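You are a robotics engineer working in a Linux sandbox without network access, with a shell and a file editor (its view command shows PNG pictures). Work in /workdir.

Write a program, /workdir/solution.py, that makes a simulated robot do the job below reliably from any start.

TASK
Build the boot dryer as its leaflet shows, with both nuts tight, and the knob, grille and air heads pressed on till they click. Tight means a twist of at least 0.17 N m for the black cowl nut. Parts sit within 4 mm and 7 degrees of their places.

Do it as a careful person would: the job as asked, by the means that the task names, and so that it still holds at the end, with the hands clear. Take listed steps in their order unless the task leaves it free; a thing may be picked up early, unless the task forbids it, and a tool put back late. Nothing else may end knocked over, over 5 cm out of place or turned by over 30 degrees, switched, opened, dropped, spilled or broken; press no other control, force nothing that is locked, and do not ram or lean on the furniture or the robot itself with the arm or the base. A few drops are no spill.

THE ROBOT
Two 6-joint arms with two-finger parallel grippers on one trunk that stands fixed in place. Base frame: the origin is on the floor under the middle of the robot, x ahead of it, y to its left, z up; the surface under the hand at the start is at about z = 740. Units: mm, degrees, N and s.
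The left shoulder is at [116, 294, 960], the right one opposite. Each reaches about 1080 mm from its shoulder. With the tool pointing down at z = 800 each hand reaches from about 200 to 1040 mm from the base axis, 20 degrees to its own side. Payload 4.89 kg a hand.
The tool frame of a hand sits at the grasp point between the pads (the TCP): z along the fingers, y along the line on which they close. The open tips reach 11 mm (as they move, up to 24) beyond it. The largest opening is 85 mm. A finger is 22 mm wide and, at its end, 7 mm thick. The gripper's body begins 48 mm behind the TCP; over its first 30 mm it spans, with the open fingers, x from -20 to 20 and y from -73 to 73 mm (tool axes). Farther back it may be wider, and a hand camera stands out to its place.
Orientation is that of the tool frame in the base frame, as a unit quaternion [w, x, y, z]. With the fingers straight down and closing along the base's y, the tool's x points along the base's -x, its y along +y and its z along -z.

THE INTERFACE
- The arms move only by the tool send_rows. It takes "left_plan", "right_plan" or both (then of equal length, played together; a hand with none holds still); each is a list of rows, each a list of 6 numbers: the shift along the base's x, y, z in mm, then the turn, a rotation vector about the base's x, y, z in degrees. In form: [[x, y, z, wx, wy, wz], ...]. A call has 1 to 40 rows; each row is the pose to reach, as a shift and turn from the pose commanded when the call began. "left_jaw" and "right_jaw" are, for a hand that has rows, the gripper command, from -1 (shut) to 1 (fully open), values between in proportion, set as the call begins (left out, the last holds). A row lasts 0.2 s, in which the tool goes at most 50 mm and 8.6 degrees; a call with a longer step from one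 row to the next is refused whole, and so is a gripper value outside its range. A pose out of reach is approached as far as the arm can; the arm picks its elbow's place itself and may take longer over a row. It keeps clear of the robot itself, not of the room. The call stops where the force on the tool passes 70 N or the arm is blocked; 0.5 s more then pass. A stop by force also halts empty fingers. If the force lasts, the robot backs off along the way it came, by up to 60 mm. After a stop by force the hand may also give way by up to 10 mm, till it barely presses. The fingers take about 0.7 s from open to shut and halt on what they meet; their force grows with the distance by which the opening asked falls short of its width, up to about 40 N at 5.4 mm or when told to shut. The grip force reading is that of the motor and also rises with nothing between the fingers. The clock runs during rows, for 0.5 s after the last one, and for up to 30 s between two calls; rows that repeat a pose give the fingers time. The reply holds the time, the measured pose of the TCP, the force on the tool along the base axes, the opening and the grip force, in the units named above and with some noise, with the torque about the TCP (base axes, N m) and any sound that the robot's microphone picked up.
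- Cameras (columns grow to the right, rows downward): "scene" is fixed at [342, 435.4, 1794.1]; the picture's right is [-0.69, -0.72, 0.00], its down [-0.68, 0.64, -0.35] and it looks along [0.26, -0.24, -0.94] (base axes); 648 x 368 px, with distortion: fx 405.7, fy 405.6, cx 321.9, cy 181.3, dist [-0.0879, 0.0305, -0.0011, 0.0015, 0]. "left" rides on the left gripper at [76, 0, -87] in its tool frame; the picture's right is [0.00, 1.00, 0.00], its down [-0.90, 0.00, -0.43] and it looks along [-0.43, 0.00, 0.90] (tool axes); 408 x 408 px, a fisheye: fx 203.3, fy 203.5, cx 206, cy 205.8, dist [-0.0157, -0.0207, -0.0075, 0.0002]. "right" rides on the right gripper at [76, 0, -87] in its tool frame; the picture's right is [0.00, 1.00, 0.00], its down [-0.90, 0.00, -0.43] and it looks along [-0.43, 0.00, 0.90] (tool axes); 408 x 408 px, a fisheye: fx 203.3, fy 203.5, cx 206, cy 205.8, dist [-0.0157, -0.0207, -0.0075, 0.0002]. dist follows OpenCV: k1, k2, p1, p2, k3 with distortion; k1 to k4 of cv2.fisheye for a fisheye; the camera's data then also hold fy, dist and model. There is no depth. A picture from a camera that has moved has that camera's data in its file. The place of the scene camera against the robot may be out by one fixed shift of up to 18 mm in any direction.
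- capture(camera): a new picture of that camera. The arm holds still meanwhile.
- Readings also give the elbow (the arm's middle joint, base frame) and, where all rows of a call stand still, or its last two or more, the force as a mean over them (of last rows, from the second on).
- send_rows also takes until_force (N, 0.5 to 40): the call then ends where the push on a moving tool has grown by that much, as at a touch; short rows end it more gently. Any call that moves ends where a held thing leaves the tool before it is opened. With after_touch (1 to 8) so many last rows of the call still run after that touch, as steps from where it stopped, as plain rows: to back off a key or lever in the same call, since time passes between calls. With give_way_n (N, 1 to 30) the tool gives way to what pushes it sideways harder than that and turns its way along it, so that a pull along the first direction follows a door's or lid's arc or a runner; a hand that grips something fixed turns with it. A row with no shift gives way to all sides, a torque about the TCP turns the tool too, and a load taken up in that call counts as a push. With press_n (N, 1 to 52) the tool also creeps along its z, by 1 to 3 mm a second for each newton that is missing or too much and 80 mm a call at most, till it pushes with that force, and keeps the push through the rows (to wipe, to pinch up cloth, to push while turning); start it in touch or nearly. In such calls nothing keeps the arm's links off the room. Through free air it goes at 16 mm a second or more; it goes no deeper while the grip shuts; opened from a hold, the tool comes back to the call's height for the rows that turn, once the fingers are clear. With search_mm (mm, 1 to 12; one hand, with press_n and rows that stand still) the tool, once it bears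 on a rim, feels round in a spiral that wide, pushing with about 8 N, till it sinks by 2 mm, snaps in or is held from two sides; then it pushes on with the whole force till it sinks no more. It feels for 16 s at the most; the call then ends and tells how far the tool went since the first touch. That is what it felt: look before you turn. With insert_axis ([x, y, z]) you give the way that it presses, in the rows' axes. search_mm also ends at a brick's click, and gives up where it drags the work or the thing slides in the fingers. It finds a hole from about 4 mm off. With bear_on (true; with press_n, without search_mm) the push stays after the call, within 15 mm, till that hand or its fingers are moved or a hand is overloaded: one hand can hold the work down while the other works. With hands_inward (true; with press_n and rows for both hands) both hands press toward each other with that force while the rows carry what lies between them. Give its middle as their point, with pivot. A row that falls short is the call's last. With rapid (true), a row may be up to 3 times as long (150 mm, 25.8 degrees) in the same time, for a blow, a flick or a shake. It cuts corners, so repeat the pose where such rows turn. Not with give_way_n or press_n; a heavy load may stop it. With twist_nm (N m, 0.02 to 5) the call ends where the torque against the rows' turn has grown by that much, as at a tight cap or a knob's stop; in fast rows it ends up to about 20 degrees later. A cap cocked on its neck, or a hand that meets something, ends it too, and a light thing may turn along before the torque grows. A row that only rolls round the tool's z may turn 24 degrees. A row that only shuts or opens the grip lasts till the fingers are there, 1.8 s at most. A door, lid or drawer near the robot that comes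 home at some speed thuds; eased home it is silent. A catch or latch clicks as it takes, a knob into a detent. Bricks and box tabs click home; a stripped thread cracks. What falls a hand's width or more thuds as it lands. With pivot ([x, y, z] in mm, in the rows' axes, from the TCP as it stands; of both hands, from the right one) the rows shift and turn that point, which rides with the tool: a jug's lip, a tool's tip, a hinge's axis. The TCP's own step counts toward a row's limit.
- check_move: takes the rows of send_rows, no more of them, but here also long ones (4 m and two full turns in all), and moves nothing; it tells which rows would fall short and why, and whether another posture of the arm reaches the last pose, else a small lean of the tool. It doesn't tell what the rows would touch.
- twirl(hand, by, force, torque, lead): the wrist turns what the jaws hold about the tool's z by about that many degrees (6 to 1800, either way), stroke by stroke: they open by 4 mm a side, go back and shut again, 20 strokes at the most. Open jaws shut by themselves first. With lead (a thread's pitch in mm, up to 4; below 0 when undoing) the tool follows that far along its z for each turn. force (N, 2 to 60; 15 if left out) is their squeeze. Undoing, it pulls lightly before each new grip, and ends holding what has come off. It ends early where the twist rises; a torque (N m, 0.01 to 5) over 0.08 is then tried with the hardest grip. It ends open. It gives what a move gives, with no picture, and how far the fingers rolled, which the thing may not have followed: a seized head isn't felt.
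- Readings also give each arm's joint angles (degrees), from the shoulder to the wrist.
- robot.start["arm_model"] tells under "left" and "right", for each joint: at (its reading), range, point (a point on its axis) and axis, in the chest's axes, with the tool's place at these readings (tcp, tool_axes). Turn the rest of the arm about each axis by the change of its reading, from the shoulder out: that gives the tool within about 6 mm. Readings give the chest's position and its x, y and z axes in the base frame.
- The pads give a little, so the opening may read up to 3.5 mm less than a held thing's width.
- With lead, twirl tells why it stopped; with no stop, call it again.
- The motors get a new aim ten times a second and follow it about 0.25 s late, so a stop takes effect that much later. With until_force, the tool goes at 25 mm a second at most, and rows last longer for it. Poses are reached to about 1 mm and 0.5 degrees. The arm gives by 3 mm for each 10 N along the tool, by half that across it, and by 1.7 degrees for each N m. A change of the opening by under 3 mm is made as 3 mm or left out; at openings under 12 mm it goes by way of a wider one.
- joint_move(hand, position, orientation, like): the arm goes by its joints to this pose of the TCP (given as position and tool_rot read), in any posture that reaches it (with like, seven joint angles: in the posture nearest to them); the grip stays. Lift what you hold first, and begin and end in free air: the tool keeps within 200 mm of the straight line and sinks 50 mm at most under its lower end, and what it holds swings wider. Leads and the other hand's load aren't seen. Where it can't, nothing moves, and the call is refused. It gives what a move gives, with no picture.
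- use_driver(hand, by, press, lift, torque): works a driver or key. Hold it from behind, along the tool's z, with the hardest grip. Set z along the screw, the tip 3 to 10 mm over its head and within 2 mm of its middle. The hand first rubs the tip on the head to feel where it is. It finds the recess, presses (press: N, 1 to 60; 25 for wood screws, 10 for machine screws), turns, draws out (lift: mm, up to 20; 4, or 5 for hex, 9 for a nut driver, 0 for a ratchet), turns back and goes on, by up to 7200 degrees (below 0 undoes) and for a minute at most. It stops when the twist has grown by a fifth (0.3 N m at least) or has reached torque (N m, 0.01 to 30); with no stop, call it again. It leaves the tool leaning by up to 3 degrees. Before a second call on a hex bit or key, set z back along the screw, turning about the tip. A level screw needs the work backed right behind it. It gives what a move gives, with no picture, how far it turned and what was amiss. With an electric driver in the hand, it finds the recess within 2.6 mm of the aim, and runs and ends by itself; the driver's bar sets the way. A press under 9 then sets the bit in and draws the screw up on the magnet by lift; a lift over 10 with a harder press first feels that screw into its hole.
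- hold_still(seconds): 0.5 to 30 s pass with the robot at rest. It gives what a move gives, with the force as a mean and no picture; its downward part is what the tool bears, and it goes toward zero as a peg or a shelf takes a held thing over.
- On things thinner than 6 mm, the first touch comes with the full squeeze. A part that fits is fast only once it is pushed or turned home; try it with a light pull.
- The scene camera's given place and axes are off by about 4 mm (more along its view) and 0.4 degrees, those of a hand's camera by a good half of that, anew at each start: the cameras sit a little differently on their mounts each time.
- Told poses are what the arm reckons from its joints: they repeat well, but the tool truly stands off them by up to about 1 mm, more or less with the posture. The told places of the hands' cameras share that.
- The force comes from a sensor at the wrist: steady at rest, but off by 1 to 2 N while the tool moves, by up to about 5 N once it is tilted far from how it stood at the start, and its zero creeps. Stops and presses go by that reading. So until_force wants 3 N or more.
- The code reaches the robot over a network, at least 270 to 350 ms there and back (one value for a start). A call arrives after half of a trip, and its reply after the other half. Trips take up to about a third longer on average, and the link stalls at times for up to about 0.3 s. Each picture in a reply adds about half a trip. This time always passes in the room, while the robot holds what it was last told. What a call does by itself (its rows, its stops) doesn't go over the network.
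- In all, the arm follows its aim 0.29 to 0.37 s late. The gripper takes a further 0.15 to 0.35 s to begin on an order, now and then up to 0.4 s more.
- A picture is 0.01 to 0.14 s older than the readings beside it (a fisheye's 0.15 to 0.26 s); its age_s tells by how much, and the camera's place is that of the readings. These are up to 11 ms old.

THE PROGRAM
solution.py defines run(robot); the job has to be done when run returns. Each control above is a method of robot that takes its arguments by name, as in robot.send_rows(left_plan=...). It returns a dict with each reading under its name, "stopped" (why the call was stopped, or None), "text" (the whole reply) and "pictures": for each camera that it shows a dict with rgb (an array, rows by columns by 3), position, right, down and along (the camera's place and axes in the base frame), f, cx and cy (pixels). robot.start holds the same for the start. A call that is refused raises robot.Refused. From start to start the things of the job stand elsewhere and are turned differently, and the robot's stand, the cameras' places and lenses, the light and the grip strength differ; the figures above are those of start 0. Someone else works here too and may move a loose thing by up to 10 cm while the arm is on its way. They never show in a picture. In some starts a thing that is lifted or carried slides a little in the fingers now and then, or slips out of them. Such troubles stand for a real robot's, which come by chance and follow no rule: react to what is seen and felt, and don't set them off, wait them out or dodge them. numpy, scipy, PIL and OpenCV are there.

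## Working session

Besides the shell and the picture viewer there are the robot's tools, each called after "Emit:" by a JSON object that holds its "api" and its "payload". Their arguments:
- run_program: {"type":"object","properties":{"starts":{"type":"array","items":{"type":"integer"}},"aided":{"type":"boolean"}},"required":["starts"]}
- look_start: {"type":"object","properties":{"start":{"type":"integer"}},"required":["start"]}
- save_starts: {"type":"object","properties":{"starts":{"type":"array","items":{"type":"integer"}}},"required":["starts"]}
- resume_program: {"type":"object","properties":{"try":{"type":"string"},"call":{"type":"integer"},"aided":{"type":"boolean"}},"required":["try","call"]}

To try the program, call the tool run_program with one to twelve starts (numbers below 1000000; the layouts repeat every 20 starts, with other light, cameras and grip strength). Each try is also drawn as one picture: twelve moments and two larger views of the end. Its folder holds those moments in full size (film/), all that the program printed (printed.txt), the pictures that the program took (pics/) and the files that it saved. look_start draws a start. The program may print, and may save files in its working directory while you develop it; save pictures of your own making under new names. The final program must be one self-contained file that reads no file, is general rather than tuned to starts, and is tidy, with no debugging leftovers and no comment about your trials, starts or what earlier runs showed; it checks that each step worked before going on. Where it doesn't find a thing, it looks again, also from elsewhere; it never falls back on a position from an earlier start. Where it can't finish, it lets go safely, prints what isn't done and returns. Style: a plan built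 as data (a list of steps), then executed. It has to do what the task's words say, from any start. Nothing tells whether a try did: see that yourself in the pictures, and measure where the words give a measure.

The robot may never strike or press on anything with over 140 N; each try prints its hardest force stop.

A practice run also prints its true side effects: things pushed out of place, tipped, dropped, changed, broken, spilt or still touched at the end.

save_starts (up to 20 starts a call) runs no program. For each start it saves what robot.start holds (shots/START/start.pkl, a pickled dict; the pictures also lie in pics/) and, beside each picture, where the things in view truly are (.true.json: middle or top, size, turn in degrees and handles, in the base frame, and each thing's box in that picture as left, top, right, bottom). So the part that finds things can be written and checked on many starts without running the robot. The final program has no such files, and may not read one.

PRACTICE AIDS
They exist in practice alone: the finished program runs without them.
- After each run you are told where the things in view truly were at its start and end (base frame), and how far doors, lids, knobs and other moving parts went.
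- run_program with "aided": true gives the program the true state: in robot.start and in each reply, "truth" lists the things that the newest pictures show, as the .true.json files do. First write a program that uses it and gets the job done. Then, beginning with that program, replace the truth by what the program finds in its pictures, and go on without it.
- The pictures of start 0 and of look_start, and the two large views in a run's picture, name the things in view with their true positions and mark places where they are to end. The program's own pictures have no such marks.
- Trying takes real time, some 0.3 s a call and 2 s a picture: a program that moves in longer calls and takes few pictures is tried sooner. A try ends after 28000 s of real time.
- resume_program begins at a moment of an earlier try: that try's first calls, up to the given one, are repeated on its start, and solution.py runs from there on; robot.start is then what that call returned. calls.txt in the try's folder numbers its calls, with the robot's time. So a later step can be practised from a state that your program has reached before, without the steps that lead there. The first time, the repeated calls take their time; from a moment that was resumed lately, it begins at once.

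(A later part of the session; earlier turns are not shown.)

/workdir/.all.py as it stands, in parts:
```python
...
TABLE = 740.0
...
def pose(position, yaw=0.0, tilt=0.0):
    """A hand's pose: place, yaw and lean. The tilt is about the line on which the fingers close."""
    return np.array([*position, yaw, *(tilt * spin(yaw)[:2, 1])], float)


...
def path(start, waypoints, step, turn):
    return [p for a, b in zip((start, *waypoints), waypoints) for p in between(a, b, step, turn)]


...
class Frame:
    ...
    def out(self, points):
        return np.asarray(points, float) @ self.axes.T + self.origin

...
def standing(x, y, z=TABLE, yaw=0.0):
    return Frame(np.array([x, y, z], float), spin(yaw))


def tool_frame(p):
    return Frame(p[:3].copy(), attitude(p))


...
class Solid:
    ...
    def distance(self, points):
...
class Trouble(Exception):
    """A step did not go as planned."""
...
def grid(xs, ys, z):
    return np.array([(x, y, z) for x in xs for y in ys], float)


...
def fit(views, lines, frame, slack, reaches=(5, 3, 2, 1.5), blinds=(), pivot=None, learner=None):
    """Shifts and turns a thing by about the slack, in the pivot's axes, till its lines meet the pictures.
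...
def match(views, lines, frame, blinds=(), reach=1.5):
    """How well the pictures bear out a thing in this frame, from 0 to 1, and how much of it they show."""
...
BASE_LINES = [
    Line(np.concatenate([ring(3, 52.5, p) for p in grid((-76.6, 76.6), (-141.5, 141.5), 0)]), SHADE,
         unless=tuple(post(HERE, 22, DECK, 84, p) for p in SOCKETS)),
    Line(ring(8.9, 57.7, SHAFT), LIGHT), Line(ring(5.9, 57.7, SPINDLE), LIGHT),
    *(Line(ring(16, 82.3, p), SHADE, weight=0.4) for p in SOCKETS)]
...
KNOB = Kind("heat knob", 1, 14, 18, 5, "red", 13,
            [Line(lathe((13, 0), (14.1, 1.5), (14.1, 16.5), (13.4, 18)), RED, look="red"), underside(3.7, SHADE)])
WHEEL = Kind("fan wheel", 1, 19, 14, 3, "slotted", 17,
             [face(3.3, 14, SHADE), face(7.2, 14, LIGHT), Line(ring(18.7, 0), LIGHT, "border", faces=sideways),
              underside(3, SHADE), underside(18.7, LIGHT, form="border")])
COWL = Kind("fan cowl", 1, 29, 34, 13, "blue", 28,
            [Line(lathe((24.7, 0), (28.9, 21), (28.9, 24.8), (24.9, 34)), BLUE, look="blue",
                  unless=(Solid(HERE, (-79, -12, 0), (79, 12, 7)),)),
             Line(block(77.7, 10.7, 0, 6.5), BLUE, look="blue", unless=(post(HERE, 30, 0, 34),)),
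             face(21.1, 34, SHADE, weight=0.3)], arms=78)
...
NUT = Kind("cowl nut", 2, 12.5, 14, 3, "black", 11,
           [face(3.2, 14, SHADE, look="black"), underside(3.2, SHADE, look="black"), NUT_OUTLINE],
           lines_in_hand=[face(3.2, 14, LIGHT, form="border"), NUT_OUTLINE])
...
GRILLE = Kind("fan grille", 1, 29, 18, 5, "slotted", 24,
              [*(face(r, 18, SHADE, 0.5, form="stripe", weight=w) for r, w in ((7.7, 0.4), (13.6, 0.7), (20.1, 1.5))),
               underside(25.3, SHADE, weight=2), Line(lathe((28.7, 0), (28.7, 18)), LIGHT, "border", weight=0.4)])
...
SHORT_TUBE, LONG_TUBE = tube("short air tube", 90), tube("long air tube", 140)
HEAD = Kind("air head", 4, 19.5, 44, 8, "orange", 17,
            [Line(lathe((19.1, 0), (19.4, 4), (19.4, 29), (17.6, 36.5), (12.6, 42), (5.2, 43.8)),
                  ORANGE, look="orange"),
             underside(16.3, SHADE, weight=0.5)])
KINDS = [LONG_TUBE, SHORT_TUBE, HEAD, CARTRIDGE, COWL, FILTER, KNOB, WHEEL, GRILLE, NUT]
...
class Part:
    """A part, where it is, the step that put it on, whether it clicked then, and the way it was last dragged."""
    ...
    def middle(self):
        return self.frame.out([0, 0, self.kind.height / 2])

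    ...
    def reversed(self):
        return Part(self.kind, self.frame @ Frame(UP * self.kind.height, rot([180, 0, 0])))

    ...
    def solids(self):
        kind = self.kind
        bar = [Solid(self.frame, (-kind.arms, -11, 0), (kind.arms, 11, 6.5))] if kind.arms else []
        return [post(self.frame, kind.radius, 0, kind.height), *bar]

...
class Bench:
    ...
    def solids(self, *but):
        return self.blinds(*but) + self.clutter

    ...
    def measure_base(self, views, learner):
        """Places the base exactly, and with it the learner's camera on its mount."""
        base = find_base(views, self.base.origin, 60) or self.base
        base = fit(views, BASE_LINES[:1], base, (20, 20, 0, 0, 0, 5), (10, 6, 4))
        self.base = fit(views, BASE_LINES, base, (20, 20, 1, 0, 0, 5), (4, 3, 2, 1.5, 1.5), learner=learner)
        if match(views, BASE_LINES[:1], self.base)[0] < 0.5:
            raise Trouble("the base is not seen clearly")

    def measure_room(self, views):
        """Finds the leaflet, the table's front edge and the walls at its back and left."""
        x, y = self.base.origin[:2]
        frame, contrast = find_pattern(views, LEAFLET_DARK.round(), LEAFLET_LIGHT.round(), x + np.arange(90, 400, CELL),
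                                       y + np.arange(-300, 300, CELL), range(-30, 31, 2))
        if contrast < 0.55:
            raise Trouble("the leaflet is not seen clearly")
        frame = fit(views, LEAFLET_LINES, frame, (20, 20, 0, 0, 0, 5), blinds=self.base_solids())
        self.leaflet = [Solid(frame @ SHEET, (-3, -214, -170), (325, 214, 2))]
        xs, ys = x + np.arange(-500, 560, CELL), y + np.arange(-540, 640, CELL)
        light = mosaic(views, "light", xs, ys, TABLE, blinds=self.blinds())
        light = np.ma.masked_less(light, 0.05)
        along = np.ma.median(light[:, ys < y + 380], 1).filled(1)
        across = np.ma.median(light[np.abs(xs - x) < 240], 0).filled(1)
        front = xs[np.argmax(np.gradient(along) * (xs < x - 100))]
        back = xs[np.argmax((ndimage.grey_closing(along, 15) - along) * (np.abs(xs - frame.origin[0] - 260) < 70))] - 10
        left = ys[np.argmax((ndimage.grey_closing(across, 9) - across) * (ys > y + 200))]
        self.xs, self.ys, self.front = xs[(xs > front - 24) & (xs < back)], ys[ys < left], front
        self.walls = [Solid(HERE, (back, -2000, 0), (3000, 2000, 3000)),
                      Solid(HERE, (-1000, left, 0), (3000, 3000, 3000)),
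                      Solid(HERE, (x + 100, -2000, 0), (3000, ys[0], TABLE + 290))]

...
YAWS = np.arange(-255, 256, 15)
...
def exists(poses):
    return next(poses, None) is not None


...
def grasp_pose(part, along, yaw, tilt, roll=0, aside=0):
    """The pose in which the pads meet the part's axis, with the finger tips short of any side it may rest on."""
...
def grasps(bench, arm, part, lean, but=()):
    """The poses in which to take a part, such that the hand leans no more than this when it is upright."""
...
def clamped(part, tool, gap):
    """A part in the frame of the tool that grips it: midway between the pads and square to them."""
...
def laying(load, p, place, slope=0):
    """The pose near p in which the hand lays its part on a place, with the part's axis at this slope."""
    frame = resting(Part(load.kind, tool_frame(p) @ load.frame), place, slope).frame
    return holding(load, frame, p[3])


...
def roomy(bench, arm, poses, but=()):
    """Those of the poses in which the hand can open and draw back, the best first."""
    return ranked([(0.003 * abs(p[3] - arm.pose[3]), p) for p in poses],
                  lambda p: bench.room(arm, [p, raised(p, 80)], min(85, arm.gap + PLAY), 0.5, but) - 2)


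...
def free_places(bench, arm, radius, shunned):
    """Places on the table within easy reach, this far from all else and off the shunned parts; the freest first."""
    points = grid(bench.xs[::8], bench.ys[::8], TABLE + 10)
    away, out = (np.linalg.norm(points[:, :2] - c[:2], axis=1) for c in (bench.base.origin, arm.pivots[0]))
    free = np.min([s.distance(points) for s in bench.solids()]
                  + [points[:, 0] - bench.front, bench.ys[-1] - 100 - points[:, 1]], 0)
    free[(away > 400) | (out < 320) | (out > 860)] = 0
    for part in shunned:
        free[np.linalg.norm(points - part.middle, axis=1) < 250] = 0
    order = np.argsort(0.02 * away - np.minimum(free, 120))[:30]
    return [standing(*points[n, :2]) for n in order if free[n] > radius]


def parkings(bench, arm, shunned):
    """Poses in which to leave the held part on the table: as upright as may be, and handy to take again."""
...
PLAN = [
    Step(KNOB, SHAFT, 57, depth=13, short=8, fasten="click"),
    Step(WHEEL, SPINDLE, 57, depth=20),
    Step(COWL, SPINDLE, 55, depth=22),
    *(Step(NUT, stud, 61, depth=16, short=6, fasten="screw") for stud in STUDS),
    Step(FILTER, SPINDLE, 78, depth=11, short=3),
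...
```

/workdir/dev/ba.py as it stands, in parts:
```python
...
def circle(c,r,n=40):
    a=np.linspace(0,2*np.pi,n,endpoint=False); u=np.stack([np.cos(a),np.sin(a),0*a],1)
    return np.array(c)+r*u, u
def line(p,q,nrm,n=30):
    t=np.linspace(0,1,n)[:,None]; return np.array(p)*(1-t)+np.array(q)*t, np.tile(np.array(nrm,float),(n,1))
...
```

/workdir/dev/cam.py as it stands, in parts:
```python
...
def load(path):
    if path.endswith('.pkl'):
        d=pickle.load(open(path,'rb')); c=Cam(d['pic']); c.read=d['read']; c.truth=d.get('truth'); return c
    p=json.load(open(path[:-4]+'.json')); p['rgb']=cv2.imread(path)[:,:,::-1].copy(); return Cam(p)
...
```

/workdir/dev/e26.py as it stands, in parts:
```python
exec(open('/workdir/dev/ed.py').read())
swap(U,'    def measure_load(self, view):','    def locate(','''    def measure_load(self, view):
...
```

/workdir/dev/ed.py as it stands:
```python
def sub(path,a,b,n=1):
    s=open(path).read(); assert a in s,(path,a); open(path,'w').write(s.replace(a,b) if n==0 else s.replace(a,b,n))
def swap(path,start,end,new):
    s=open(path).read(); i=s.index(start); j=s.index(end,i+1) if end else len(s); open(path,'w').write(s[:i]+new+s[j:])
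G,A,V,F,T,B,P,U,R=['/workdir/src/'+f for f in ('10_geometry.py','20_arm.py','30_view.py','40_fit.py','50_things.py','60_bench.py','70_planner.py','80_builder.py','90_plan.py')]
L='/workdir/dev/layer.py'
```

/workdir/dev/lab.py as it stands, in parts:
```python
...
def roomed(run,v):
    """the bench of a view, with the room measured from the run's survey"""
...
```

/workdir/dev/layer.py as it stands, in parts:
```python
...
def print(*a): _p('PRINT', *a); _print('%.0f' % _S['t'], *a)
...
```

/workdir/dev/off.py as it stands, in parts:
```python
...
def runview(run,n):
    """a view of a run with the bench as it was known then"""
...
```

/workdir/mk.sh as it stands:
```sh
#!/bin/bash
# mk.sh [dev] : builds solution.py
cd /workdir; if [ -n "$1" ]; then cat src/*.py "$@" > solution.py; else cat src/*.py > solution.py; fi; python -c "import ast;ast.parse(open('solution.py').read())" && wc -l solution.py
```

```bash
cd /workdir && python - <<'EOF'
exec(open('/workdir/dev/ed.py').read())
swap(B,'''        base = fit(views, BASE_LINES[:1], base, (20, 20, 0, 0, 0, 5), (10, 6, 4))
        self.base =''','''    def measure_room''','''        for reaches in ((10, 8, 6, 4, 3, 2), (4, 3, 2, 1.5, 1.5)):
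            self.base = base = fit(views, BASE_LINES, base, (20, 20, 1, 0, 0, 5), reaches, learner=learner)
        if min((match([view], BASE_LINES, base)[0] for view in views), default=0) < 0.5:
            raise Trouble("the base is not seen clearly")

''')
EOF
cat > dev/t91.py <<'EOF'
exec(open('/workdir/dev/lab.py').read())
run='027_start183'
v=runview(run,20); b=roomed(run,v); arm=v.arm; load=arm.load; kind=load.kind
points = grid(b.xs[::8], b.ys[::8], TABLE + 10)
free = np.min([s.distance(points) for s in b.solids()]+ [points[:, 0] - b.front, b.ys[-1] - 100 - points[:, 1]], 0)
top={tuple(p.origin[:2]) for p in free_places(b,arm,kind.radius+10,())}
im=np.full((1300,1000,3),255,np.uint8)
def px(p): return (int(p[0]),int(800-p[1]))
G=grid(np.arange(0,1000,4),np.arange(-500,800,4),TABLE+10)
for s in b.solids()+b.walls:
    for p in G[s.distance(G)<0]: cv2.circle(im,px(p),2,(120,120,120),-1)
cv2.line(im,(int(b.front),0),(int(b.front),1300),(0,0,0))
t0=time.time(); n=0
for q,f in zip(points,free):
    if f<kind.radius+10: continue
    place=standing(*q[:2]); col=(200,200,200); n+=1
    for p in roomy(b, arm, [laying(load, pose((0, 0, 0), yaw), place, 90) for yaw in YAWS[::2]]):
        laid = Part(kind, tool_frame(p) @ load.frame); col=(0,0,255) if col[0]==200 else col
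        if exists(grasps(b, arm, laid, 45)): col=(0,180,0); break
        if exists(grasps(b, arm, laid, 60)): col=(255,0,0)
    cv2.circle(im,px(q),7,col,-1)
    if tuple(q[:2]) in top: cv2.circle(im,px(q),11,(0,0,0),1)
print(n,time.time()-t0)
cv2.imwrite('/workdir/pics/t91.png',im)
EOF
python dev/t91.py
```

```text
243 40.85841655731201
```

View /workdir/pics/t91.png

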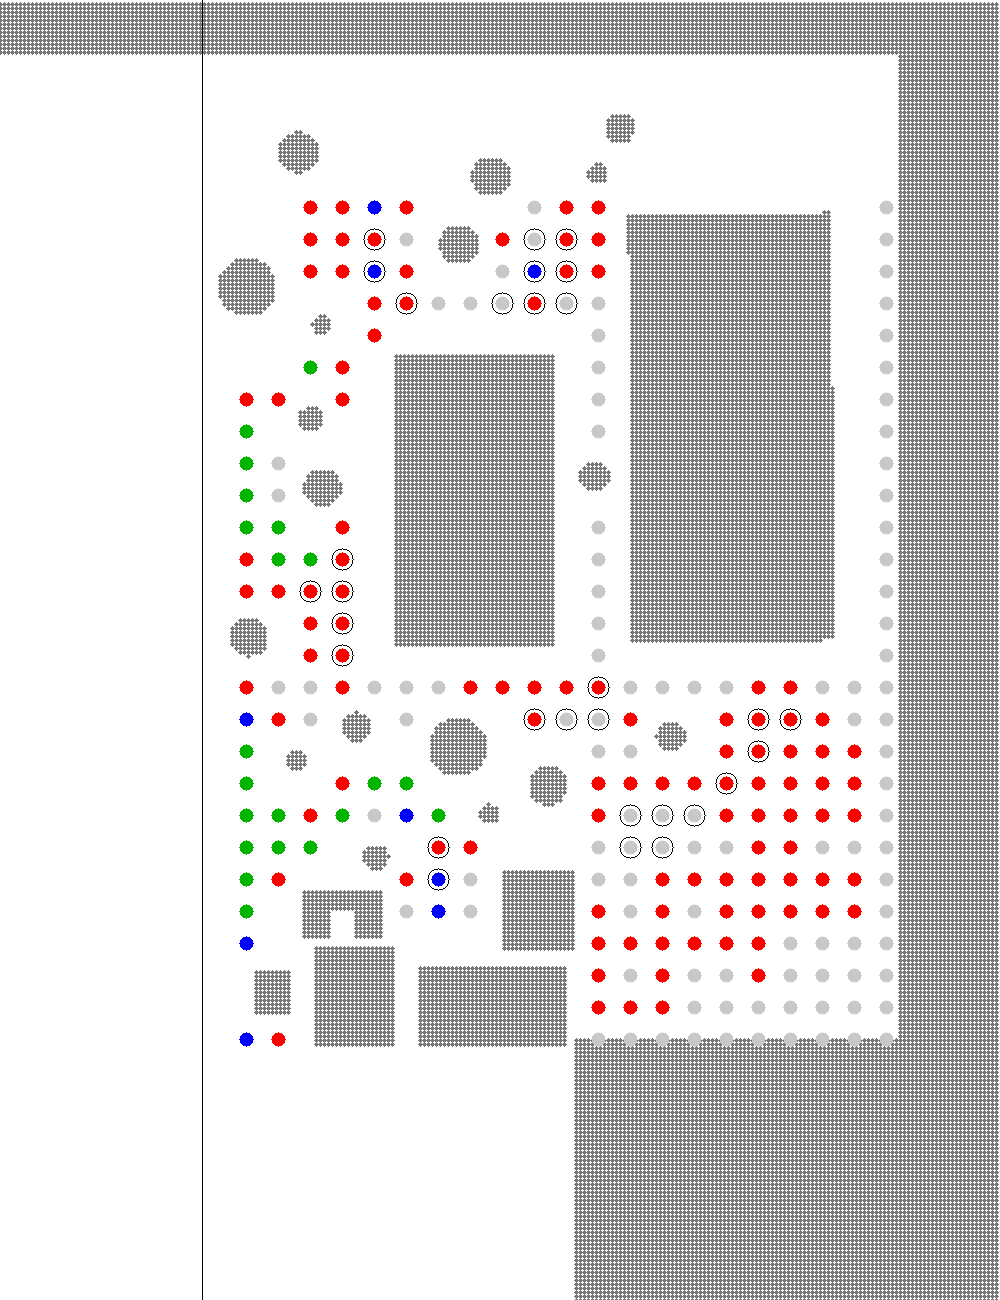

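```bash
cd /workdir && python - <<'EOF'
exec(open('/workdir/dev/ed.py').read())
sub(P,'''    order = np.argsort(0.02 * away - np.minimum(free, 120))[:30]
''','''    order = np.argsort(0.02 * away - np.minimum(free, 120))
''')
EOF
cat > dev/t92.py <<'EOF'
exec(open('/workdir/dev/lab.py').read())
runs={}
for d in sorted(glob.glob('/workdir/runs/02[67]_start*')):
    k=int(d.split('start')[1]); runs.setdefault(k%20,os.path.basename(d))
for lay in sorted(runs)[int(sys.argv[1])::2]:
    run=runs[lay]; out=[]
    for kind in (KNOB,WHEEL,COWL,NUT,GRILLE,HEAD,SHORT_TUBE):
        v=runview(run,9); b=roomed(run,v); arm=v.arm
        part=next(p for p in b.parts if p.kind is kind); b.parts.remove(part)
        for k in KINDS:
            if [s.kind for s in PLAN].index(k)<[s.kind for s in PLAN].index(kind): b.parts=[p for p in b.parts if p.kind is not k]
        up=Part(kind,standing(500,0)).reversed()
        g=grasp_pose(up,kind.height-kind.tips-8,0,45)
        arm.gap=2*kind.radius; arm.load=clamped(up,tool_frame(g),arm.gap); t=time.time()
        p=next(parkings(b,arm,()),None)
        laid=None if p is None else Part(kind,tool_frame(p)@arm.load.frame)
        out.append('%s %s %.0fs'%(kind.name.split()[-1],'NONE' if p is None else '%.0f@edge%.0f'%(laid.frame.tilt,laid.middle[0]-b.front),time.time()-t))
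    print(lay,' | '.join(out),flush=True)
EOF
(timeout 560 python dev/t92.py 0 > /tmp/a0.txt & timeout 560 python dev/t92.py 1 > /tmp/a1.txt; wait); cat /tmp/a0.txt /tmp/a1.txt
```

```text
0 knob 90@edge76 1s | wheel 90@edge76 0s | cowl 90@edge108 0s | nut 90@edge108 0s | grille 90@edge108 0s | head 90@edge108 0s | tube 90@edge76 2s
2 knob 90@edge140 1s | wheel 90@edge140 0s | cowl 90@edge204 0s | nut 90@edge140 1s | grille 90@edge140 0s | head 90@edge172 0s | tube 90@edge172 0s
4 knob 90@edge76 1s | wheel 90@edge76 0s | cowl 90@edge108 0s | nut 90@edge76 0s | grille 90@edge332 0s | head 90@edge108 0s | tube 90@edge108 1s
6 knob 90@edge76 0s | wheel 90@edge108 0s | cowl 90@edge108 1s | nut 90@edge108 1s | grille 90@edge108 0s | head 90@edge140 0s | tube 90@edge108 0s
8 knob 90@edge172 1s | wheel 90@edge76 1s | cowl 90@edge108 0s | nut 90@edge108 0s | grille 90@edge108 0s | head 90@edge108 0s | tube 90@edge108 1s
10 knob 90@edge76 2s | wheel 90@edge76 2s | cowl 90@edge236 1s | nut 90@edge76 2s | grille 90@edge76 0s | head 90@edge108 0s | tube 90@edge108 0s
12 knob 90@edge76 0s | wheel 90@edge108 0s | cowl 90@edge108 0s | nut 90@edge108 0s | grille 90@edge108 0s | head 90@edge108 0s | tube 90@edge108 0s
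14 knob 90@edge44 2s | wheel 90@edge44 2s | cowl 90@edge108 0s | nut 90@edge108 0s | grille 90@edge108 0s | head 90@edge204 0s | tube 90@edge108 0s
16 knob 90@edge108 1s | wheel 90@edge76 0s | cowl 90@edge108 0s | nut 90@edge108 0s | grille 90@edge108 0s | head 90@edge140 0s | tube 90@edge140 0s
18 knob 90@edge44 3s | wheel 90@edge76 1s | cowl 90@edge108 0s | nut 90@edge108 0s | grille 90@edge108 0s | head 90@edge108 0s | tube 90@edge108 0s
1 knob 90@edge76 0s | wheel 90@edge76 0s | cowl 90@edge108 0s | nut 90@edge108 0s | grille 90@edge140 0s | head 90@edge204 0s | tube 90@edge108 0s
3 knob 90@edge76 2s | wheel 90@edge236 2s | cowl 90@edge172 2s | nut 90@edge76 2s | grille 90@edge172 0s | head 90@edge140 0s | tube 90@edge236 1s
5 knob 90@edge108 0s | wheel 90@edge108 0s | cowl 90@edge108 0s | nut 90@edge300 0s | grille 90@edge300 0s | head 90@edge108 0s | tube 90@edge108 0s
7 knob 90@edge108 1s | wheel 90@edge76 4s | cowl 90@edge108 0s | nut 90@edge108 0s | grille 90@edge108 0s | head 90@edge108 0s | tube 90@edge108 0s
9 knob 90@edge108 0s | wheel 90@edge108 0s | cowl 90@edge108 0s | nut 90@edge108 0s | grille 90@edge108 0s | head 90@edge108 0s | tube 90@edge364 0s
11 knob 90@edge108 0s | wheel 90@edge76 0s | cowl 90@edge108 0s | nut 90@edge108 0s | grille 90@edge108 0s | head 90@edge140 0s | tube 90@edge108 0s
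13 knob 90@edge108 0s | wheel 90@edge108 0s | cowl 90@edge108 0s | nut 90@edge108 0s | grille 90@edge108 0s | head 90@edge140 0s | tube 90@edge108 0s
15 knob 90@edge108 0s | wheel 90@edge108 0s | cowl 90@edge108 0s | nut 90@edge108 0s | grille 90@edge108 0s | head 90@edge140 0s | tube 90@edge108 0s
17 knob 90@edge300 0s | wheel 90@edge300 0s | cowl 90@edge204 0s | nut 90@edge300 0s | grille 90@edge332 0s | head 90@edge300 0s | tube 90@edge268 0s
19 knob 90@edge204 0s | wheel 90@edge204 0s | cowl 90@edge268 0s | nut 90@edge236 0s | grille 90@edge108 0s | head 90@edge108 0s | tube 90@edge108 0s
```

```bash
cd /workdir && ./mk.sh dev/layer.py && cat dev/hD.py
```

```text
1926 solution.py
import random
_D = {'armed': False}
_travel = Builder.travel
def _travel2(B, goals, gap=None, above=0.0):
    arm = B.arm
    if not (_D['armed'] and arm.load): return _travel(B, goals, gap, above)
    _D['armed'] = False; rnd = _D['rnd']
    goal = next(goals, None)
    if goal is None: raise Trouble('no goal')
    way = next(routes(B.bench, arm, goal, arm.gap, goal[2] + above))
    poses = [p for a, b in zip((arm.pose, *way), way) for p in between(a, b, 42, 7.5) + [b]]
    k = min(len(poses) - 1, rnd.randint(1, 8)); a = rnd.uniform(0, 6.28); t = rnd.uniform(2, 10) * (0.5 if arm.load.kind is LONG_TUBE else 1)
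    arm.move(*[p for p in way if p[2] <= poses[k][2] and p is way[0]], poses[k])
    arm.move(poses[k] + (0, 0, 5, 0, t * math.cos(a), t * math.sin(a)))
    _p('  DROP', arm.load.kind.name, arm.carried().frame.origin, 'tilt %.0f' % t)
    arm.grip(arm.gap + 14); arm.move(raised(arm.pose, 1), settle=2); arm.move(raised(poses[k], 45)); arm.grip(0)
    arm.check_load()
Builder.travel = _travel2
def _tighten(B, step):
    arm, bench = B.arm, B.bench
    bench.fitted(step).frame = bench.seat(step)
Builder.tighten = _tighten
_take = Builder.take
def _take2(B, step):
    if _S['t'] > _D['until']: raise Trouble('time')
    for p in B.bench.loose(step.kind):
        if 45 < p.frame.tilt < 135 and _D['nudges'] > 0 and exists(touches(B.bench, B.arm, p, way_out(B.bench, p))):
            _D['nudges'] -= 1; return B.nudge(p)
    return _take(B, step)
Builder.take = _take2
_approach = Builder.approach
def _approach2(B, part, *a):
    m = part.middle; r = _approach(B, part, *a)
    if math.dist(m, part.middle) > 3: _p('  shifted', part.kind.name, part.middle - m)
    return r
Builder.approach = _approach2
def _run(robot):
    B = Builder(robot); persist(B.survey); _D['rnd'] = random.Random(int(B.bench.base.origin[0] * 100))
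    bad = []
    for step in PLAN:
        if any(s.at == step.at for s in bad) or (step.kind is NUT and any(s.kind is COWL for s in bad)): continue
        if step.kind is NUT and step.at == STUDS[1]: continue
        if _S['t'] > 2600: break
        _D['armed'] = True; _D['until'] = _S['t'] + 600; _D['nudges'] = 1 if PLAN.index(step) % 2 == 0 else 0
        try: persist(partial(B.attempt, step), 4)
        except Trouble as t:
            print('FAILED', PLAN.index(step), step.kind.name, t); bad.append(step)
            with suppress(Trouble): B.recover(step, True)
    B.finish()
```

Emit:
{"api": "run_program", "payload": {"starts": [183,186,192,193,194,195,196,197,198,199], "aided": true}}

```text
start 183: the program ran to its end; ended at 1127 s after 452 calls; force stops 0; side effects: none; picture: runs/028_start183/film.png
truly, at the start (base frame, mm): fan wheel middle [322.0, 313.0, 747.0], turned 33.0 degrees; fan cowl middle [247.0, 514.0, 757.0], turned -91.0 degrees; dust filter middle [297.0, 647.0, 748.0], turned 31.0 degrees; cedar cartridge middle [322.0, 476.0, 761.0], turned -54.0 degrees; long air tube middle [593.0, 324.0, 810.0], turned 105.0 degrees; cedar cartridge middle [296.0, 42.0, 761.0], turned -21.0 degrees; long air tube middle [355.0, 73.0, 810.0], turned 13.0 degrees; cedar cartridge middle [595.0, 625.0, 761.0], turned 146.0 degrees; short air tube middle [618.0, 671.0, 785.0], turned 88.0 degrees; cedar cartridge middle [487.0, -14.0, 761.0], turned -8.0 degrees; short air tube middle [670.0, 64.0, 785.0], turned 89.0 degrees; fan grille middle [456.0, 53.0, 749.0], turned -96.0 degrees; heat knob middle [394.0, 578.0, 749.0], turned -124.0 degrees; black cowl nut middle [310.0, 381.0, 747.0], turned -50.0 degrees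; black cowl nut middle [374.0, -57.0, 747.0], turned -36.0 degrees; air head middle [490.0, 624.0, 762.0], turned 56.0 degrees
truly, at the end (base frame, mm): fan cowl middle [433.0, 336.0, 812.0], turned -90.0 degrees; dust filter middle [433.0, 335.0, 826.0], turned 32.0 degrees; long air tube middle [518.0, 411.0, 871.0], turned 105.0 degrees; long air tube middle [518.0, 337.0, 871.0], turned 13.0 degrees; short air tube middle [518.0, 263.0, 846.0], turned 87.0 degrees; short air tube middle [519.0, 189.0, 846.0], turned 89.0 degrees; fan grille middle [433.0, 336.0, 830.0], turned -92.0 degrees; heat knob middle [433.0, 188.0, 806.0], turned -120.0 degrees; black cowl nut middle [433.0, 401.0, 808.0], turned -77.0 degrees; black cowl nut middle [433.0, 269.0, 808.0], turned -65.0 degrees; air head middle [519.0, 189.0, 899.0], turned 56.0 degrees; air head middle [518.0, 263.0, 899.0], turned -18.0 degrees; air head middle [518.0, 337.0, 949.0], turned -98.0 degrees; air head middle [518.0, 411.0, 949.0], turned 68.0 degrees; heel riser middle [351.0, -656.0, 746.0], turned -90.0 degrees; right inner toe half middle [498.0, -658.0, 753.0], turned -90.0 degrees
657 Trying again: the fingers did not get hold of the fan grille.
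1127 The boot dryer is built.

start 186: the program ran to its end; ended at 1052 s after 420 calls; force stops 0; side effects: none; picture: runs/028_start186/film.png
truly, at the start (base frame, mm): fan wheel middle [476.0, 212.0, 747.0], turned -149.0 degrees; fan cowl middle [478.0, 344.0, 757.0], turned 94.0 degrees; dust filter middle [474.0, 110.0, 748.0], turned -99.0 degrees; cedar cartridge middle [706.0, 531.0, 761.0], turned 1.0 degrees; long air tube middle [617.0, 390.0, 810.0], turned 62.0 degrees; cedar cartridge middle [543.0, -163.0, 761.0], turned -123.0 degrees; long air tube middle [596.0, -118.0, 810.0], turned 112.0 degrees; cedar cartridge middle [764.0, 390.0, 761.0], turned 156.0 degrees; short air tube middle [720.0, 392.0, 785.0], turned 93.0 degrees; cedar cartridge middle [799.0, 117.0, 761.0], turned 169.0 degrees; short air tube middle [891.0, -34.0, 785.0], turned 137.0 degrees; fan grille middle [537.0, -19.0, 749.0], turned -50.0 degrees; heat knob middle [560.0, 421.0, 749.0], turned -88.0 degrees; black cowl nut middle [802.0, 508.0, 747.0], turned 89.0 degrees; black cowl nut middle [460.0, -39.0, 747.0], turned -27.0 degrees; air head middle [682.0, 454.0, 762.0], turned 51.0 degrees
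truly, at the end (base frame, mm): fan cowl middle [634.0, 235.0, 812.0], turned 90.0 degrees; dust filter middle [634.0, 235.0, 826.0], turned -100.0 degrees; long air tube middle [718.0, 312.0, 871.0], turned 62.0 degrees; long air tube middle [718.0, 237.0, 871.0], turned 112.0 degrees; short air tube middle [718.0, 90.0, 846.0], turned 93.0 degrees; short air tube middle [718.0, 163.0, 846.0], turned 136.0 degrees; fan grille middle [634.0, 235.0, 830.0], turned -54.0 degrees; heat knob middle [634.0, 88.0, 806.0], turned -88.0 degrees; black cowl nut middle [633.0, 301.0, 808.0], turned 64.0 degrees; black cowl nut middle [634.0, 169.0, 808.0], turned -58.0 degrees; air head middle [718.0, 237.0, 949.0], turned 51.0 degrees; air head middle [718.0, 90.0, 899.0], turned 51.0 degrees; air head middle [718.0, 312.0, 949.0], turned 108.0 degrees; air head middle [718.0, 163.0, 899.0], turned 174.0 degrees; brass thumb nut middle [469.0, -384.0, 747.0], turned 90.0 degrees; heel riser middle [551.0, -756.0, 746.0], turned -90.0 degrees
118 Trying again: the fingers did not get hold of the fan cowl.
1052 The boot dryer is built.

start 192: the program ran to its end; ended at 1037 s after 397 calls; force stops 0; side effects: none; picture: runs/028_start192/film.png
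truly, at the start (base frame, mm): fan wheel middle [400.0, -67.0, 747.0], turned -148.0 degrees; fan cowl middle [360.0, 148.0, 757.0], turned -143.0 degrees; dust filter middle [360.0, 294.0, 748.0], turned -7.0 degrees; cedar cartridge middle [488.0, 517.0, 761.0], turned -19.0 degrees; long air tube middle [592.0, 368.0, 810.0], turned 137.0 degrees; cedar cartridge middle [697.0, 126.0, 761.0], turned 0.0 degrees; long air tube middle [539.0, -70.0, 810.0], turned -169.0 degrees; cedar cartridge middle [440.0, 336.0, 761.0], turned 14.0 degrees; short air tube middle [370.0, 362.0, 785.0], turned 52.0 degrees; cedar cartridge middle [619.0, -167.0, 761.0], turned -153.0 degrees; short air tube middle [614.0, -99.0, 785.0], turned -73.0 degrees; fan grille middle [374.0, -159.0, 749.0], turned 114.0 degrees; heat knob middle [649.0, 453.0, 749.0], turned 39.0 degrees; black cowl nut middle [642.0, 379.0, 747.0], turned -85.0 degrees; black cowl nut middle [478.0, -133.0, 747.0], turned 73.0 degrees; air head middle [527.0, 368.0, 762.0], turned 35.0 degrees
truly, at the end (base frame, mm): fan cowl middle [532.0, 186.0, 812.0], turned -90.0 degrees; dust filter middle [532.0, 186.0, 826.0], turned -5.0 degrees; long air tube middle [617.0, 261.0, 871.0], turned 137.0 degrees; long air tube middle [617.0, 187.0, 871.0], turned -169.0 degrees; short air tube middle [616.0, 39.0, 846.0], turned 60.0 degrees; short air tube middle [617.0, 113.0, 846.0], turned -74.0 degrees; fan grille middle [532.0, 186.0, 830.0], turned 104.0 degrees; heat knob middle [531.0, 38.0, 806.0], turned 23.0 degrees; black cowl nut middle [533.0, 251.0, 808.0], turned -111.0 degrees; black cowl nut middle [532.0, 119.0, 808.0], turned 46.0 degrees; air head middle [617.0, 113.0, 899.0],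 turned 35.0 degrees; air head middle [617.0, 187.0, 949.0], turned -59.0 degrees; air head middle [616.0, 39.0, 899.0], turned -51.0 degrees; air head middle [618.0, 261.0, 949.0], turned -14.0 degrees; brass thumb nut middle [369.0, -434.0, 747.0], turned 90.0 degrees; heel riser middle [451.0, -434.0, 746.0], turned -90.0 degrees
1037 The boot dryer is built.

start 193: the program ran to its end; ended at 1054 s after 408 calls; force stops 0; side effects: none; picture: runs/028_start193/film.png
truly, at the start (base frame, mm): fan wheel middle [512.0, -58.0, 747.0], turned -140.0 degrees; fan cowl middle [368.0, 135.0, 757.0], turned -89.0 degrees; dust filter middle [369.0, 286.0, 748.0], turned 20.0 degrees; cedar cartridge middle [324.0, 382.0, 761.0], turned 34.0 degrees; long air tube middle [439.0, 437.0, 810.0], turned 57.0 degrees; cedar cartridge middle [293.0, 81.0, 761.0], turned -35.0 degrees; long air tube middle [605.0, -114.0, 810.0], turned 55.0 degrees; cedar cartridge middle [292.0, 488.0, 761.0], turned 112.0 degrees; short air tube middle [696.0, 452.0, 785.0], turned -173.0 degrees; cedar cartridge middle [296.0, 36.0, 761.0], turned 164.0 degrees; short air tube middle [446.0, -19.0, 785.0], turned -90.0 degrees; fan grille middle [421.0, -149.0, 749.0], turned 12.0 degrees; heat knob middle [420.0, 546.0, 749.0], turned 52.0 degrees; black cowl nut middle [540.0, 597.0, 747.0], turned -159.0 degrees; black cowl nut middle [502.0, 21.0, 747.0], turned -143.0 degrees; air head middle [314.0, 538.0, 762.0], turned -3.0 degrees
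truly, at the end (base frame, mm): fan cowl middle [483.0, 235.0, 812.0], turned -90.0 degrees; dust filter middle [482.0, 235.0, 826.0], turned 19.0 degrees; long air tube middle [567.0, 237.0, 871.0], turned 57.0 degrees; long air tube middle [568.0, 312.0, 871.0], turned 55.0 degrees; short air tube middle [567.0, 90.0, 846.0], turned -173.0 degrees; short air tube middle [567.0, 164.0, 846.0], turned -90.0 degrees; fan grille middle [483.0, 235.0, 830.0], turned 12.0 degrees; heat knob middle [483.0, 88.0, 806.0], turned 52.0 degrees; black cowl nut middle [483.0, 301.0, 808.0], turned -178.0 degrees; black cowl nut middle [483.0, 169.0, 808.0], turned -155.0 degrees; air head middle [567.0, 90.0, 899.0], turned -3.0 degrees; air head middle [567.0, 237.0, 949.0], turned 24.0 degrees; air head middle [567.0, 164.0, 899.0], turned -156.0 degrees; air head middle [567.0, 312.0, 949.0], turned 18.0 degrees; heel riser middle [401.0, -756.0, 746.0], turned -90.0 degrees; heel riser middle [401.0, -384.0, 746.0], turned -90.0 degrees
1054 The boot dryer is built.

start 194: the program ran to its end; ended at 1000 s after 387 calls; force stops 0; side effects: none; picture: runs/028_start194/film.png
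truly, at the start (base frame, mm): fan wheel middle [784.0, -37.0, 747.0], turned 34.0 degrees; fan cowl middle [401.0, 216.0, 757.0], turned -113.0 degrees; dust filter middle [437.0, 392.0, 748.0], turned -102.0 degrees; cedar cartridge middle [360.0, 480.0, 761.0], turned 156.0 degrees; long air tube middle [428.0, 530.0, 810.0], turned 180.0 degrees; cedar cartridge middle [701.0, -49.0, 761.0], turned -56.0 degrees; long air tube middle [517.0, -62.0, 810.0], turned 177.0 degrees; cedar cartridge middle [679.0, 482.0, 761.0], turned -98.0 degrees; short air tube middle [443.0, 454.0, 785.0], turned -162.0 degrees; cedar cartridge middle [623.0, -128.0, 761.0], turned 100.0 degrees; short air tube middle [445.0, -156.0, 785.0], turned -48.0 degrees; fan grille middle [403.0, 83.0, 749.0], turned -167.0 degrees; heat knob middle [501.0, 483.0, 749.0], turned -92.0 degrees; black cowl nut middle [568.0, 566.0, 747.0], turned 169.0 degrees; black cowl nut middle [445.0, -15.0, 747.0], turned -109.0 degrees; air head middle [349.0, 376.0, 762.0], turned -31.0 degrees
truly, at the end (base frame, mm): fan cowl middle [532.0, 236.0, 812.0], turned -90.0 degrees; dust filter middle [532.0, 236.0, 826.0], turned -101.0 degrees; long air tube middle [616.0, 312.0, 871.0], turned 180.0 degrees; long air tube middle [617.0, 237.0, 871.0], turned 177.0 degrees; short air tube middle [617.0, 89.0, 846.0], turned -161.0 degrees; short air tube middle [617.0, 163.0, 846.0], turned -48.0 degrees; fan grille middle [532.0, 236.0, 830.0], turned -166.0 degrees; heat knob middle [532.0, 88.0, 806.0], turned -92.0 degrees; black cowl nut middle [532.0, 301.0, 808.0], turned 147.0 degrees; black cowl nut middle [532.0, 169.0, 808.0], turned -134.0 degrees; air head middle [617.0, 237.0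, 949.0], turned -31.0 degrees; air head middle [617.0, 89.0, 899.0], turned 131.0 degrees; air head middle [616.0, 312.0, 949.0], turned -94.0 degrees; air head middle [617.0, 163.0, 899.0], turned 144.0 degrees; heel riser middle [451.0, -756.0, 746.0], turned -90.0 degrees; boot dryer base middle [572.0, 200.0, 780.0], turned -90.0 degrees
1000 The boot dryer is built.

start 195: the program ran to its end; ended at 1017 s after 388 calls; force stops 0; side effects: none; picture: runs/028_start195/film.png
truly, at the start (base frame, mm): fan wheel middle [563.0, -73.0, 747.0], turned 137.0 degrees; fan cowl middle [471.0, 290.0, 757.0], turned -56.0 degrees; dust filter middle [531.0, 508.0, 748.0], turned 176.0 degrees; cedar cartridge middle [435.0, 476.0, 761.0], turned -76.0 degrees; long air tube middle [625.0, 569.0, 810.0], turned 107.0 degrees; cedar cartridge middle [696.0, -95.0, 761.0], turned 74.0 degrees; long air tube middle [587.0, 34.0, 810.0], turned 95.0 degrees; cedar cartridge middle [599.0, 485.0, 761.0], turned 111.0 degrees; short air tube middle [850.0, 457.0, 785.0], turned -153.0 degrees; cedar cartridge middle [543.0, 112.0, 761.0], turned -133.0 degrees; short air tube middle [537.0, 6.0, 785.0], turned 107.0 degrees; fan grille middle [461.0, 46.0, 749.0], turned 17.0 degrees; heat knob middle [525.0, 417.0, 749.0], turned 31.0 degrees; black cowl nut middle [542.0, 590.0, 747.0], turned -7.0 degrees; black cowl nut middle [807.0, -99.0, 747.0], turned -61.0 degrees; air head middle [712.0, 447.0, 762.0], turned 47.0 degrees
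truly, at the end (base frame, mm): fan cowl middle [634.0, 285.0, 812.0], turned -90.0 degrees; dust filter middle [634.0, 285.0, 826.0], turned 176.0 degrees; long air tube middle [718.0, 362.0, 871.0], turned 107.0 degrees; long air tube middle [718.0, 287.0, 871.0], turned 95.0 degrees; short air tube middle [718.0, 214.0, 846.0], turned -153.0 degrees; short air tube middle [718.0, 140.0, 846.0], turned 107.0 degrees; fan grille middle [634.0, 285.0, 830.0], turned 25.0 degrees; heat knob middle [634.0, 138.0, 806.0], turned 31.0 degrees; black cowl nut middle [633.0, 351.0, 808.0], turned -32.0 degrees; black cowl nut middle [633.0, 219.0, 808.0], turned -79.0 degrees; air head middle [718.0, 362.0, 949.0], turned 47.0 degrees; air head middle [718.0, 140.0, 899.0], turned -74.0 degrees; air head middle [718.0, 287.0, 949.0], turned -83.0 degrees; air head middle [718.0, 214.0, 899.0], turned 128.0 degrees; boot dryer base middle [673.0, 250.0, 780.0], turned -90.0 degrees; heel riser middle [551.0, -706.0, 746.0], turned -90.0 degrees
1016 The boot dryer is built.

start 196: the program ran to its end; ended at 1027 s after 396 calls; force stops 0; side effects: none; picture: runs/028_start196/film.png
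truly, at the start (base frame, mm): fan wheel middle [393.0, 11.0, 747.0], turned 165.0 degrees; fan cowl middle [369.0, 184.0, 757.0], turned 127.0 degrees; dust filter middle [432.0, 352.0, 748.0], turned -24.0 degrees; cedar cartridge middle [727.0, 574.0, 761.0], turned -173.0 degrees; long air tube middle [582.0, 394.0, 810.0], turned -157.0 degrees; cedar cartridge middle [513.0, -95.0, 761.0], turned -84.0 degrees; long air tube middle [647.0, -100.0, 810.0], turned 15.0 degrees; cedar cartridge middle [464.0, 440.0, 761.0], turned -11.0 degrees; short air tube middle [433.0, 498.0, 785.0], turned 15.0 degrees; cedar cartridge middle [452.0, -86.0, 761.0], turned -70.0 degrees; short air tube middle [573.0, -122.0, 785.0], turned -33.0 degrees; fan grille middle [497.0, -19.0, 749.0], turned 15.0 degrees; heat knob middle [358.0, 545.0, 749.0], turned -17.0 degrees; black cowl nut middle [511.0, 475.0, 747.0], turned -26.0 degrees; black cowl nut middle [399.0, -45.0, 747.0], turned -21.0 degrees; air head middle [485.0, 563.0, 762.0], turned 144.0 degrees
truly, at the end (base frame, mm): fan cowl middle [534.0, 235.0, 812.0], turned 90.0 degrees; dust filter middle [534.0, 235.0, 826.0], turned -26.0 degrees; long air tube middle [619.0, 311.0, 871.0], turned -157.0 degrees; long air tube middle [618.0, 237.0, 871.0], turned 15.0 degrees; short air tube middle [618.0, 90.0, 846.0], turned 15.0 degrees; short air tube middle [618.0, 164.0, 846.0], turned -34.0 degrees; fan grille middle [534.0, 235.0, 830.0], turned 15.0 degrees; heat knob middle [533.0, 89.0, 806.0], turned -12.0 degrees; black cowl nut middle [533.0, 170.0, 808.0], turned -52.0 degrees; black cowl nut middle [534.0, 302.0, 808.0], turned -45.0 degrees; air head middle [619.0, 311.0, 949.0],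 turned 144.0 degrees; air head middle [618.0, 90.0, 899.0], turned 37.0 degrees; air head middle [618.0, 237.0, 949.0], turned -176.0 degrees; air head middle [618.0, 164.0, 899.0], turned 37.0 degrees; heel riser middle [451.0, -756.0, 746.0], turned -90.0 degrees; brass thumb nut middle [369.0, -384.0, 747.0], turned 90.0 degrees
1027 The boot dryer is built.

start 197: the program ran to its end; ended at 995 s after 384 calls; force stops 0; side effects: none; picture: runs/028_start197/film.png
truly, at the start (base frame, mm): fan wheel middle [583.0, -62.0, 747.0], turned -89.0 degrees; fan cowl middle [531.0, 227.0, 757.0], turned -88.0 degrees; dust filter middle [733.0, 364.0, 748.0], turned 91.0 degrees; cedar cartridge middle [444.0, 297.0, 761.0], turned 128.0 degrees; long air tube middle [457.0, 236.0, 810.0], turned -79.0 degrees; cedar cartridge middle [449.0, -21.0, 761.0], turned -120.0 degrees; long air tube middle [868.0, -109.0, 810.0], turned -124.0 degrees; cedar cartridge middle [709.0, 442.0, 761.0], turned 1.0 degrees; short air tube middle [509.0, 359.0, 785.0], turned 38.0 degrees; cedar cartridge middle [612.0, -118.0, 761.0], turned 144.0 degrees; short air tube middle [471.0, -198.0, 785.0], turned -33.0 degrees; fan grille middle [514.0, 13.0, 749.0], turned 92.0 degrees; heat knob middle [620.0, 371.0, 749.0], turned 21.0 degrees; black cowl nut middle [579.0, 476.0, 747.0], turned -116.0 degrees; black cowl nut middle [710.0, -40.0, 747.0], turned 114.0 degrees; air head middle [455.0, 464.0, 762.0], turned 17.0 degrees
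truly, at the end (base frame, mm): fan cowl middle [632.0, 186.0, 812.0], turned -90.0 degrees; dust filter middle [632.0, 185.0, 826.0], turned 89.0 degrees; long air tube middle [717.0, 187.0, 871.0], turned -79.0 degrees; long air tube middle [717.0, 262.0, 871.0], turned -124.0 degrees; short air tube middle [717.0, 40.0, 846.0], turned 38.0 degrees; short air tube middle [717.0, 113.0, 846.0], turned -33.0 degrees; fan grille middle [632.0, 186.0, 830.0], turned 91.0 degrees; heat knob middle [633.0, 38.0, 806.0], turned 21.0 degrees; black cowl nut middle [633.0, 251.0, 808.0], turned -135.0 degrees; black cowl nut middle [633.0, 119.0, 808.0], turned 91.0 degrees; air head middle [717.0, 187.0, 949.0], turned 18.0 degrees; air head middle [717.0, 113.0, 899.0], turned -91.0 degrees; air head middle [717.0, 262.0, 949.0], turned 177.0 degrees; air head middle [717.0, 40.0, 899.0], turned 88.0 degrees; brass thumb nut middle [469.0, -434.0, 747.0], turned 90.0 degrees; heel riser middle [551.0, -434.0, 746.0], turned -90.0 degrees
995 The boot dryer is built.

start 198: the program ran to its end; ended at 1067 s after 413 calls; force stops 0; side effects: none; picture: runs/028_start198/film.png
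truly, at the start (base frame, mm): fan wheel middle [443.0, 74.0, 747.0], turned 98.0 degrees; fan cowl middle [532.0, 138.0, 757.0], turned -83.0 degrees; dust filter middle [447.0, 259.0, 748.0], turned 114.0 degrees; cedar cartridge middle [526.0, 302.0, 761.0], turned -175.0 degrees; long air tube middle [532.0, 543.0, 810.0], turned 98.0 degrees; cedar cartridge middle [512.0, 251.0, 761.0], turned -42.0 degrees; long air tube middle [657.0, -82.0, 810.0], turned 153.0 degrees; cedar cartridge middle [785.0, 378.0, 761.0], turned -6.0 degrees; short air tube middle [788.0, 500.0, 785.0], turned -41.0 degrees; cedar cartridge middle [791.0, 15.0, 761.0], turned 95.0 degrees; short air tube middle [757.0, -46.0, 785.0], turned 51.0 degrees; fan grille middle [567.0, -68.0, 749.0], turned -9.0 degrees; heat knob middle [598.0, 536.0, 749.0], turned 13.0 degrees; black cowl nut middle [687.0, 583.0, 747.0], turned 62.0 degrees; black cowl nut middle [804.0, 158.0, 747.0], turned 105.0 degrees; air head middle [521.0, 447.0, 762.0], turned 79.0 degrees
truly, at the end (base frame, mm): fan cowl middle [633.0, 284.0, 812.0], turned -89.0 degrees; dust filter middle [632.0, 284.0, 826.0], turned 116.0 degrees; long air tube middle [717.0, 287.0, 871.0], turned 99.0 degrees; long air tube middle [717.0, 361.0, 871.0], turned 153.0 degrees; short air tube middle [718.0, 139.0, 846.0], turned -41.0 degrees; short air tube middle [718.0, 213.0, 846.0], turned 50.0 degrees; fan grille middle [633.0, 284.0, 830.0], turned -9.0 degrees; heat knob middle [633.0, 138.0, 806.0], turned 14.0 degrees; black cowl nut middle [633.0, 351.0, 808.0], turned 45.0 degrees; black cowl nut middle [633.0, 219.0, 808.0], turned 74.0 degrees; air head middle [718.0, 287.0, 949.0], turned 80.0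 degrees; air head middle [718.0, 139.0, 899.0], turned 33.0 degrees; air head middle [717.0, 361.0, 949.0], turned -167.0 degrees; air head middle [718.0, 213.0, 899.0], turned 132.0 degrees; heel riser middle [551.0, -706.0, 746.0], turned -90.0 degrees; heel block middle [551.0, -795.0, 757.0], turned -90.0 degrees
1067 The boot dryer is built.

start 199: the program ran to its end; ended at 1024 s after 396 calls; force stops 0; side effects: none; picture: runs/028_start199/film.png
truly, at the start (base frame, mm): fan wheel middle [703.0, -34.0, 747.0], turned 129.0 degrees; fan cowl middle [470.0, -103.0, 757.0], turned -4.0 degrees; dust filter middle [536.0, 360.0, 748.0], turned 24.0 degrees; cedar cartridge middle [682.0, 389.0, 761.0], turned 79.0 degrees; long air tube middle [703.0, 463.0, 810.0], turned 19.0 degrees; cedar cartridge middle [604.0, -168.0, 761.0], turned -164.0 degrees; long air tube middle [788.0, 228.0, 810.0], turned -58.0 degrees; cedar cartridge middle [482.0, 284.0, 761.0], turned 36.0 degrees; short air tube middle [685.0, 542.0, 785.0], turned -175.0 degrees; cedar cartridge middle [753.0, -127.0, 761.0], turned 30.0 degrees; short air tube middle [545.0, 152.0, 785.0], turned -88.0 degrees; fan grille middle [508.0, 51.0, 749.0], turned 142.0 degrees; heat knob middle [470.0, 568.0, 749.0], turned 48.0 degrees; black cowl nut middle [510.0, 230.0, 747.0], turned 93.0 degrees; black cowl nut middle [805.0, -63.0, 747.0], turned 68.0 degrees; air head middle [763.0, 496.0, 762.0], turned -12.0 degrees
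truly, at the end (base frame, mm): fan cowl middle [633.0, 234.0, 812.0], turned -90.0 degrees; dust filter middle [632.0, 235.0, 826.0], turned 26.0 degrees; long air tube middle [718.0, 237.0, 871.0], turned 19.0 degrees; long air tube middle [718.0, 312.0, 871.0], turned -59.0 degrees; short air tube middle [718.0, 163.0, 846.0], turned -175.0 degrees; short air tube middle [718.0, 89.0, 846.0], turned -89.0 degrees; fan grille middle [633.0, 234.0, 830.0], turned 138.0 degrees; heat knob middle [633.0, 88.0, 806.0], turned 45.0 degrees; black cowl nut middle [633.0, 169.0, 808.0], turned 69.0 degrees; black cowl nut middle [633.0, 301.0, 808.0], turned 44.0 degrees; air head middle [718.0, 312.0, 949.0], turned -12.0 degrees; air head middle [718.0, 237.0, 949.0], turned 6.0 degrees; air head middle [718.0, 89.0, 899.0], turned -66.0 degrees; air head middle [718.0, 163.0, 899.0], turned 71.0 degrees; brass thumb nut middle [469.0, -384.0, 747.0], turned 90.0 degrees; heel riser middle [551.0, -756.0, 746.0], turned -90.0 degrees
1024 The boot dryer is built.
```

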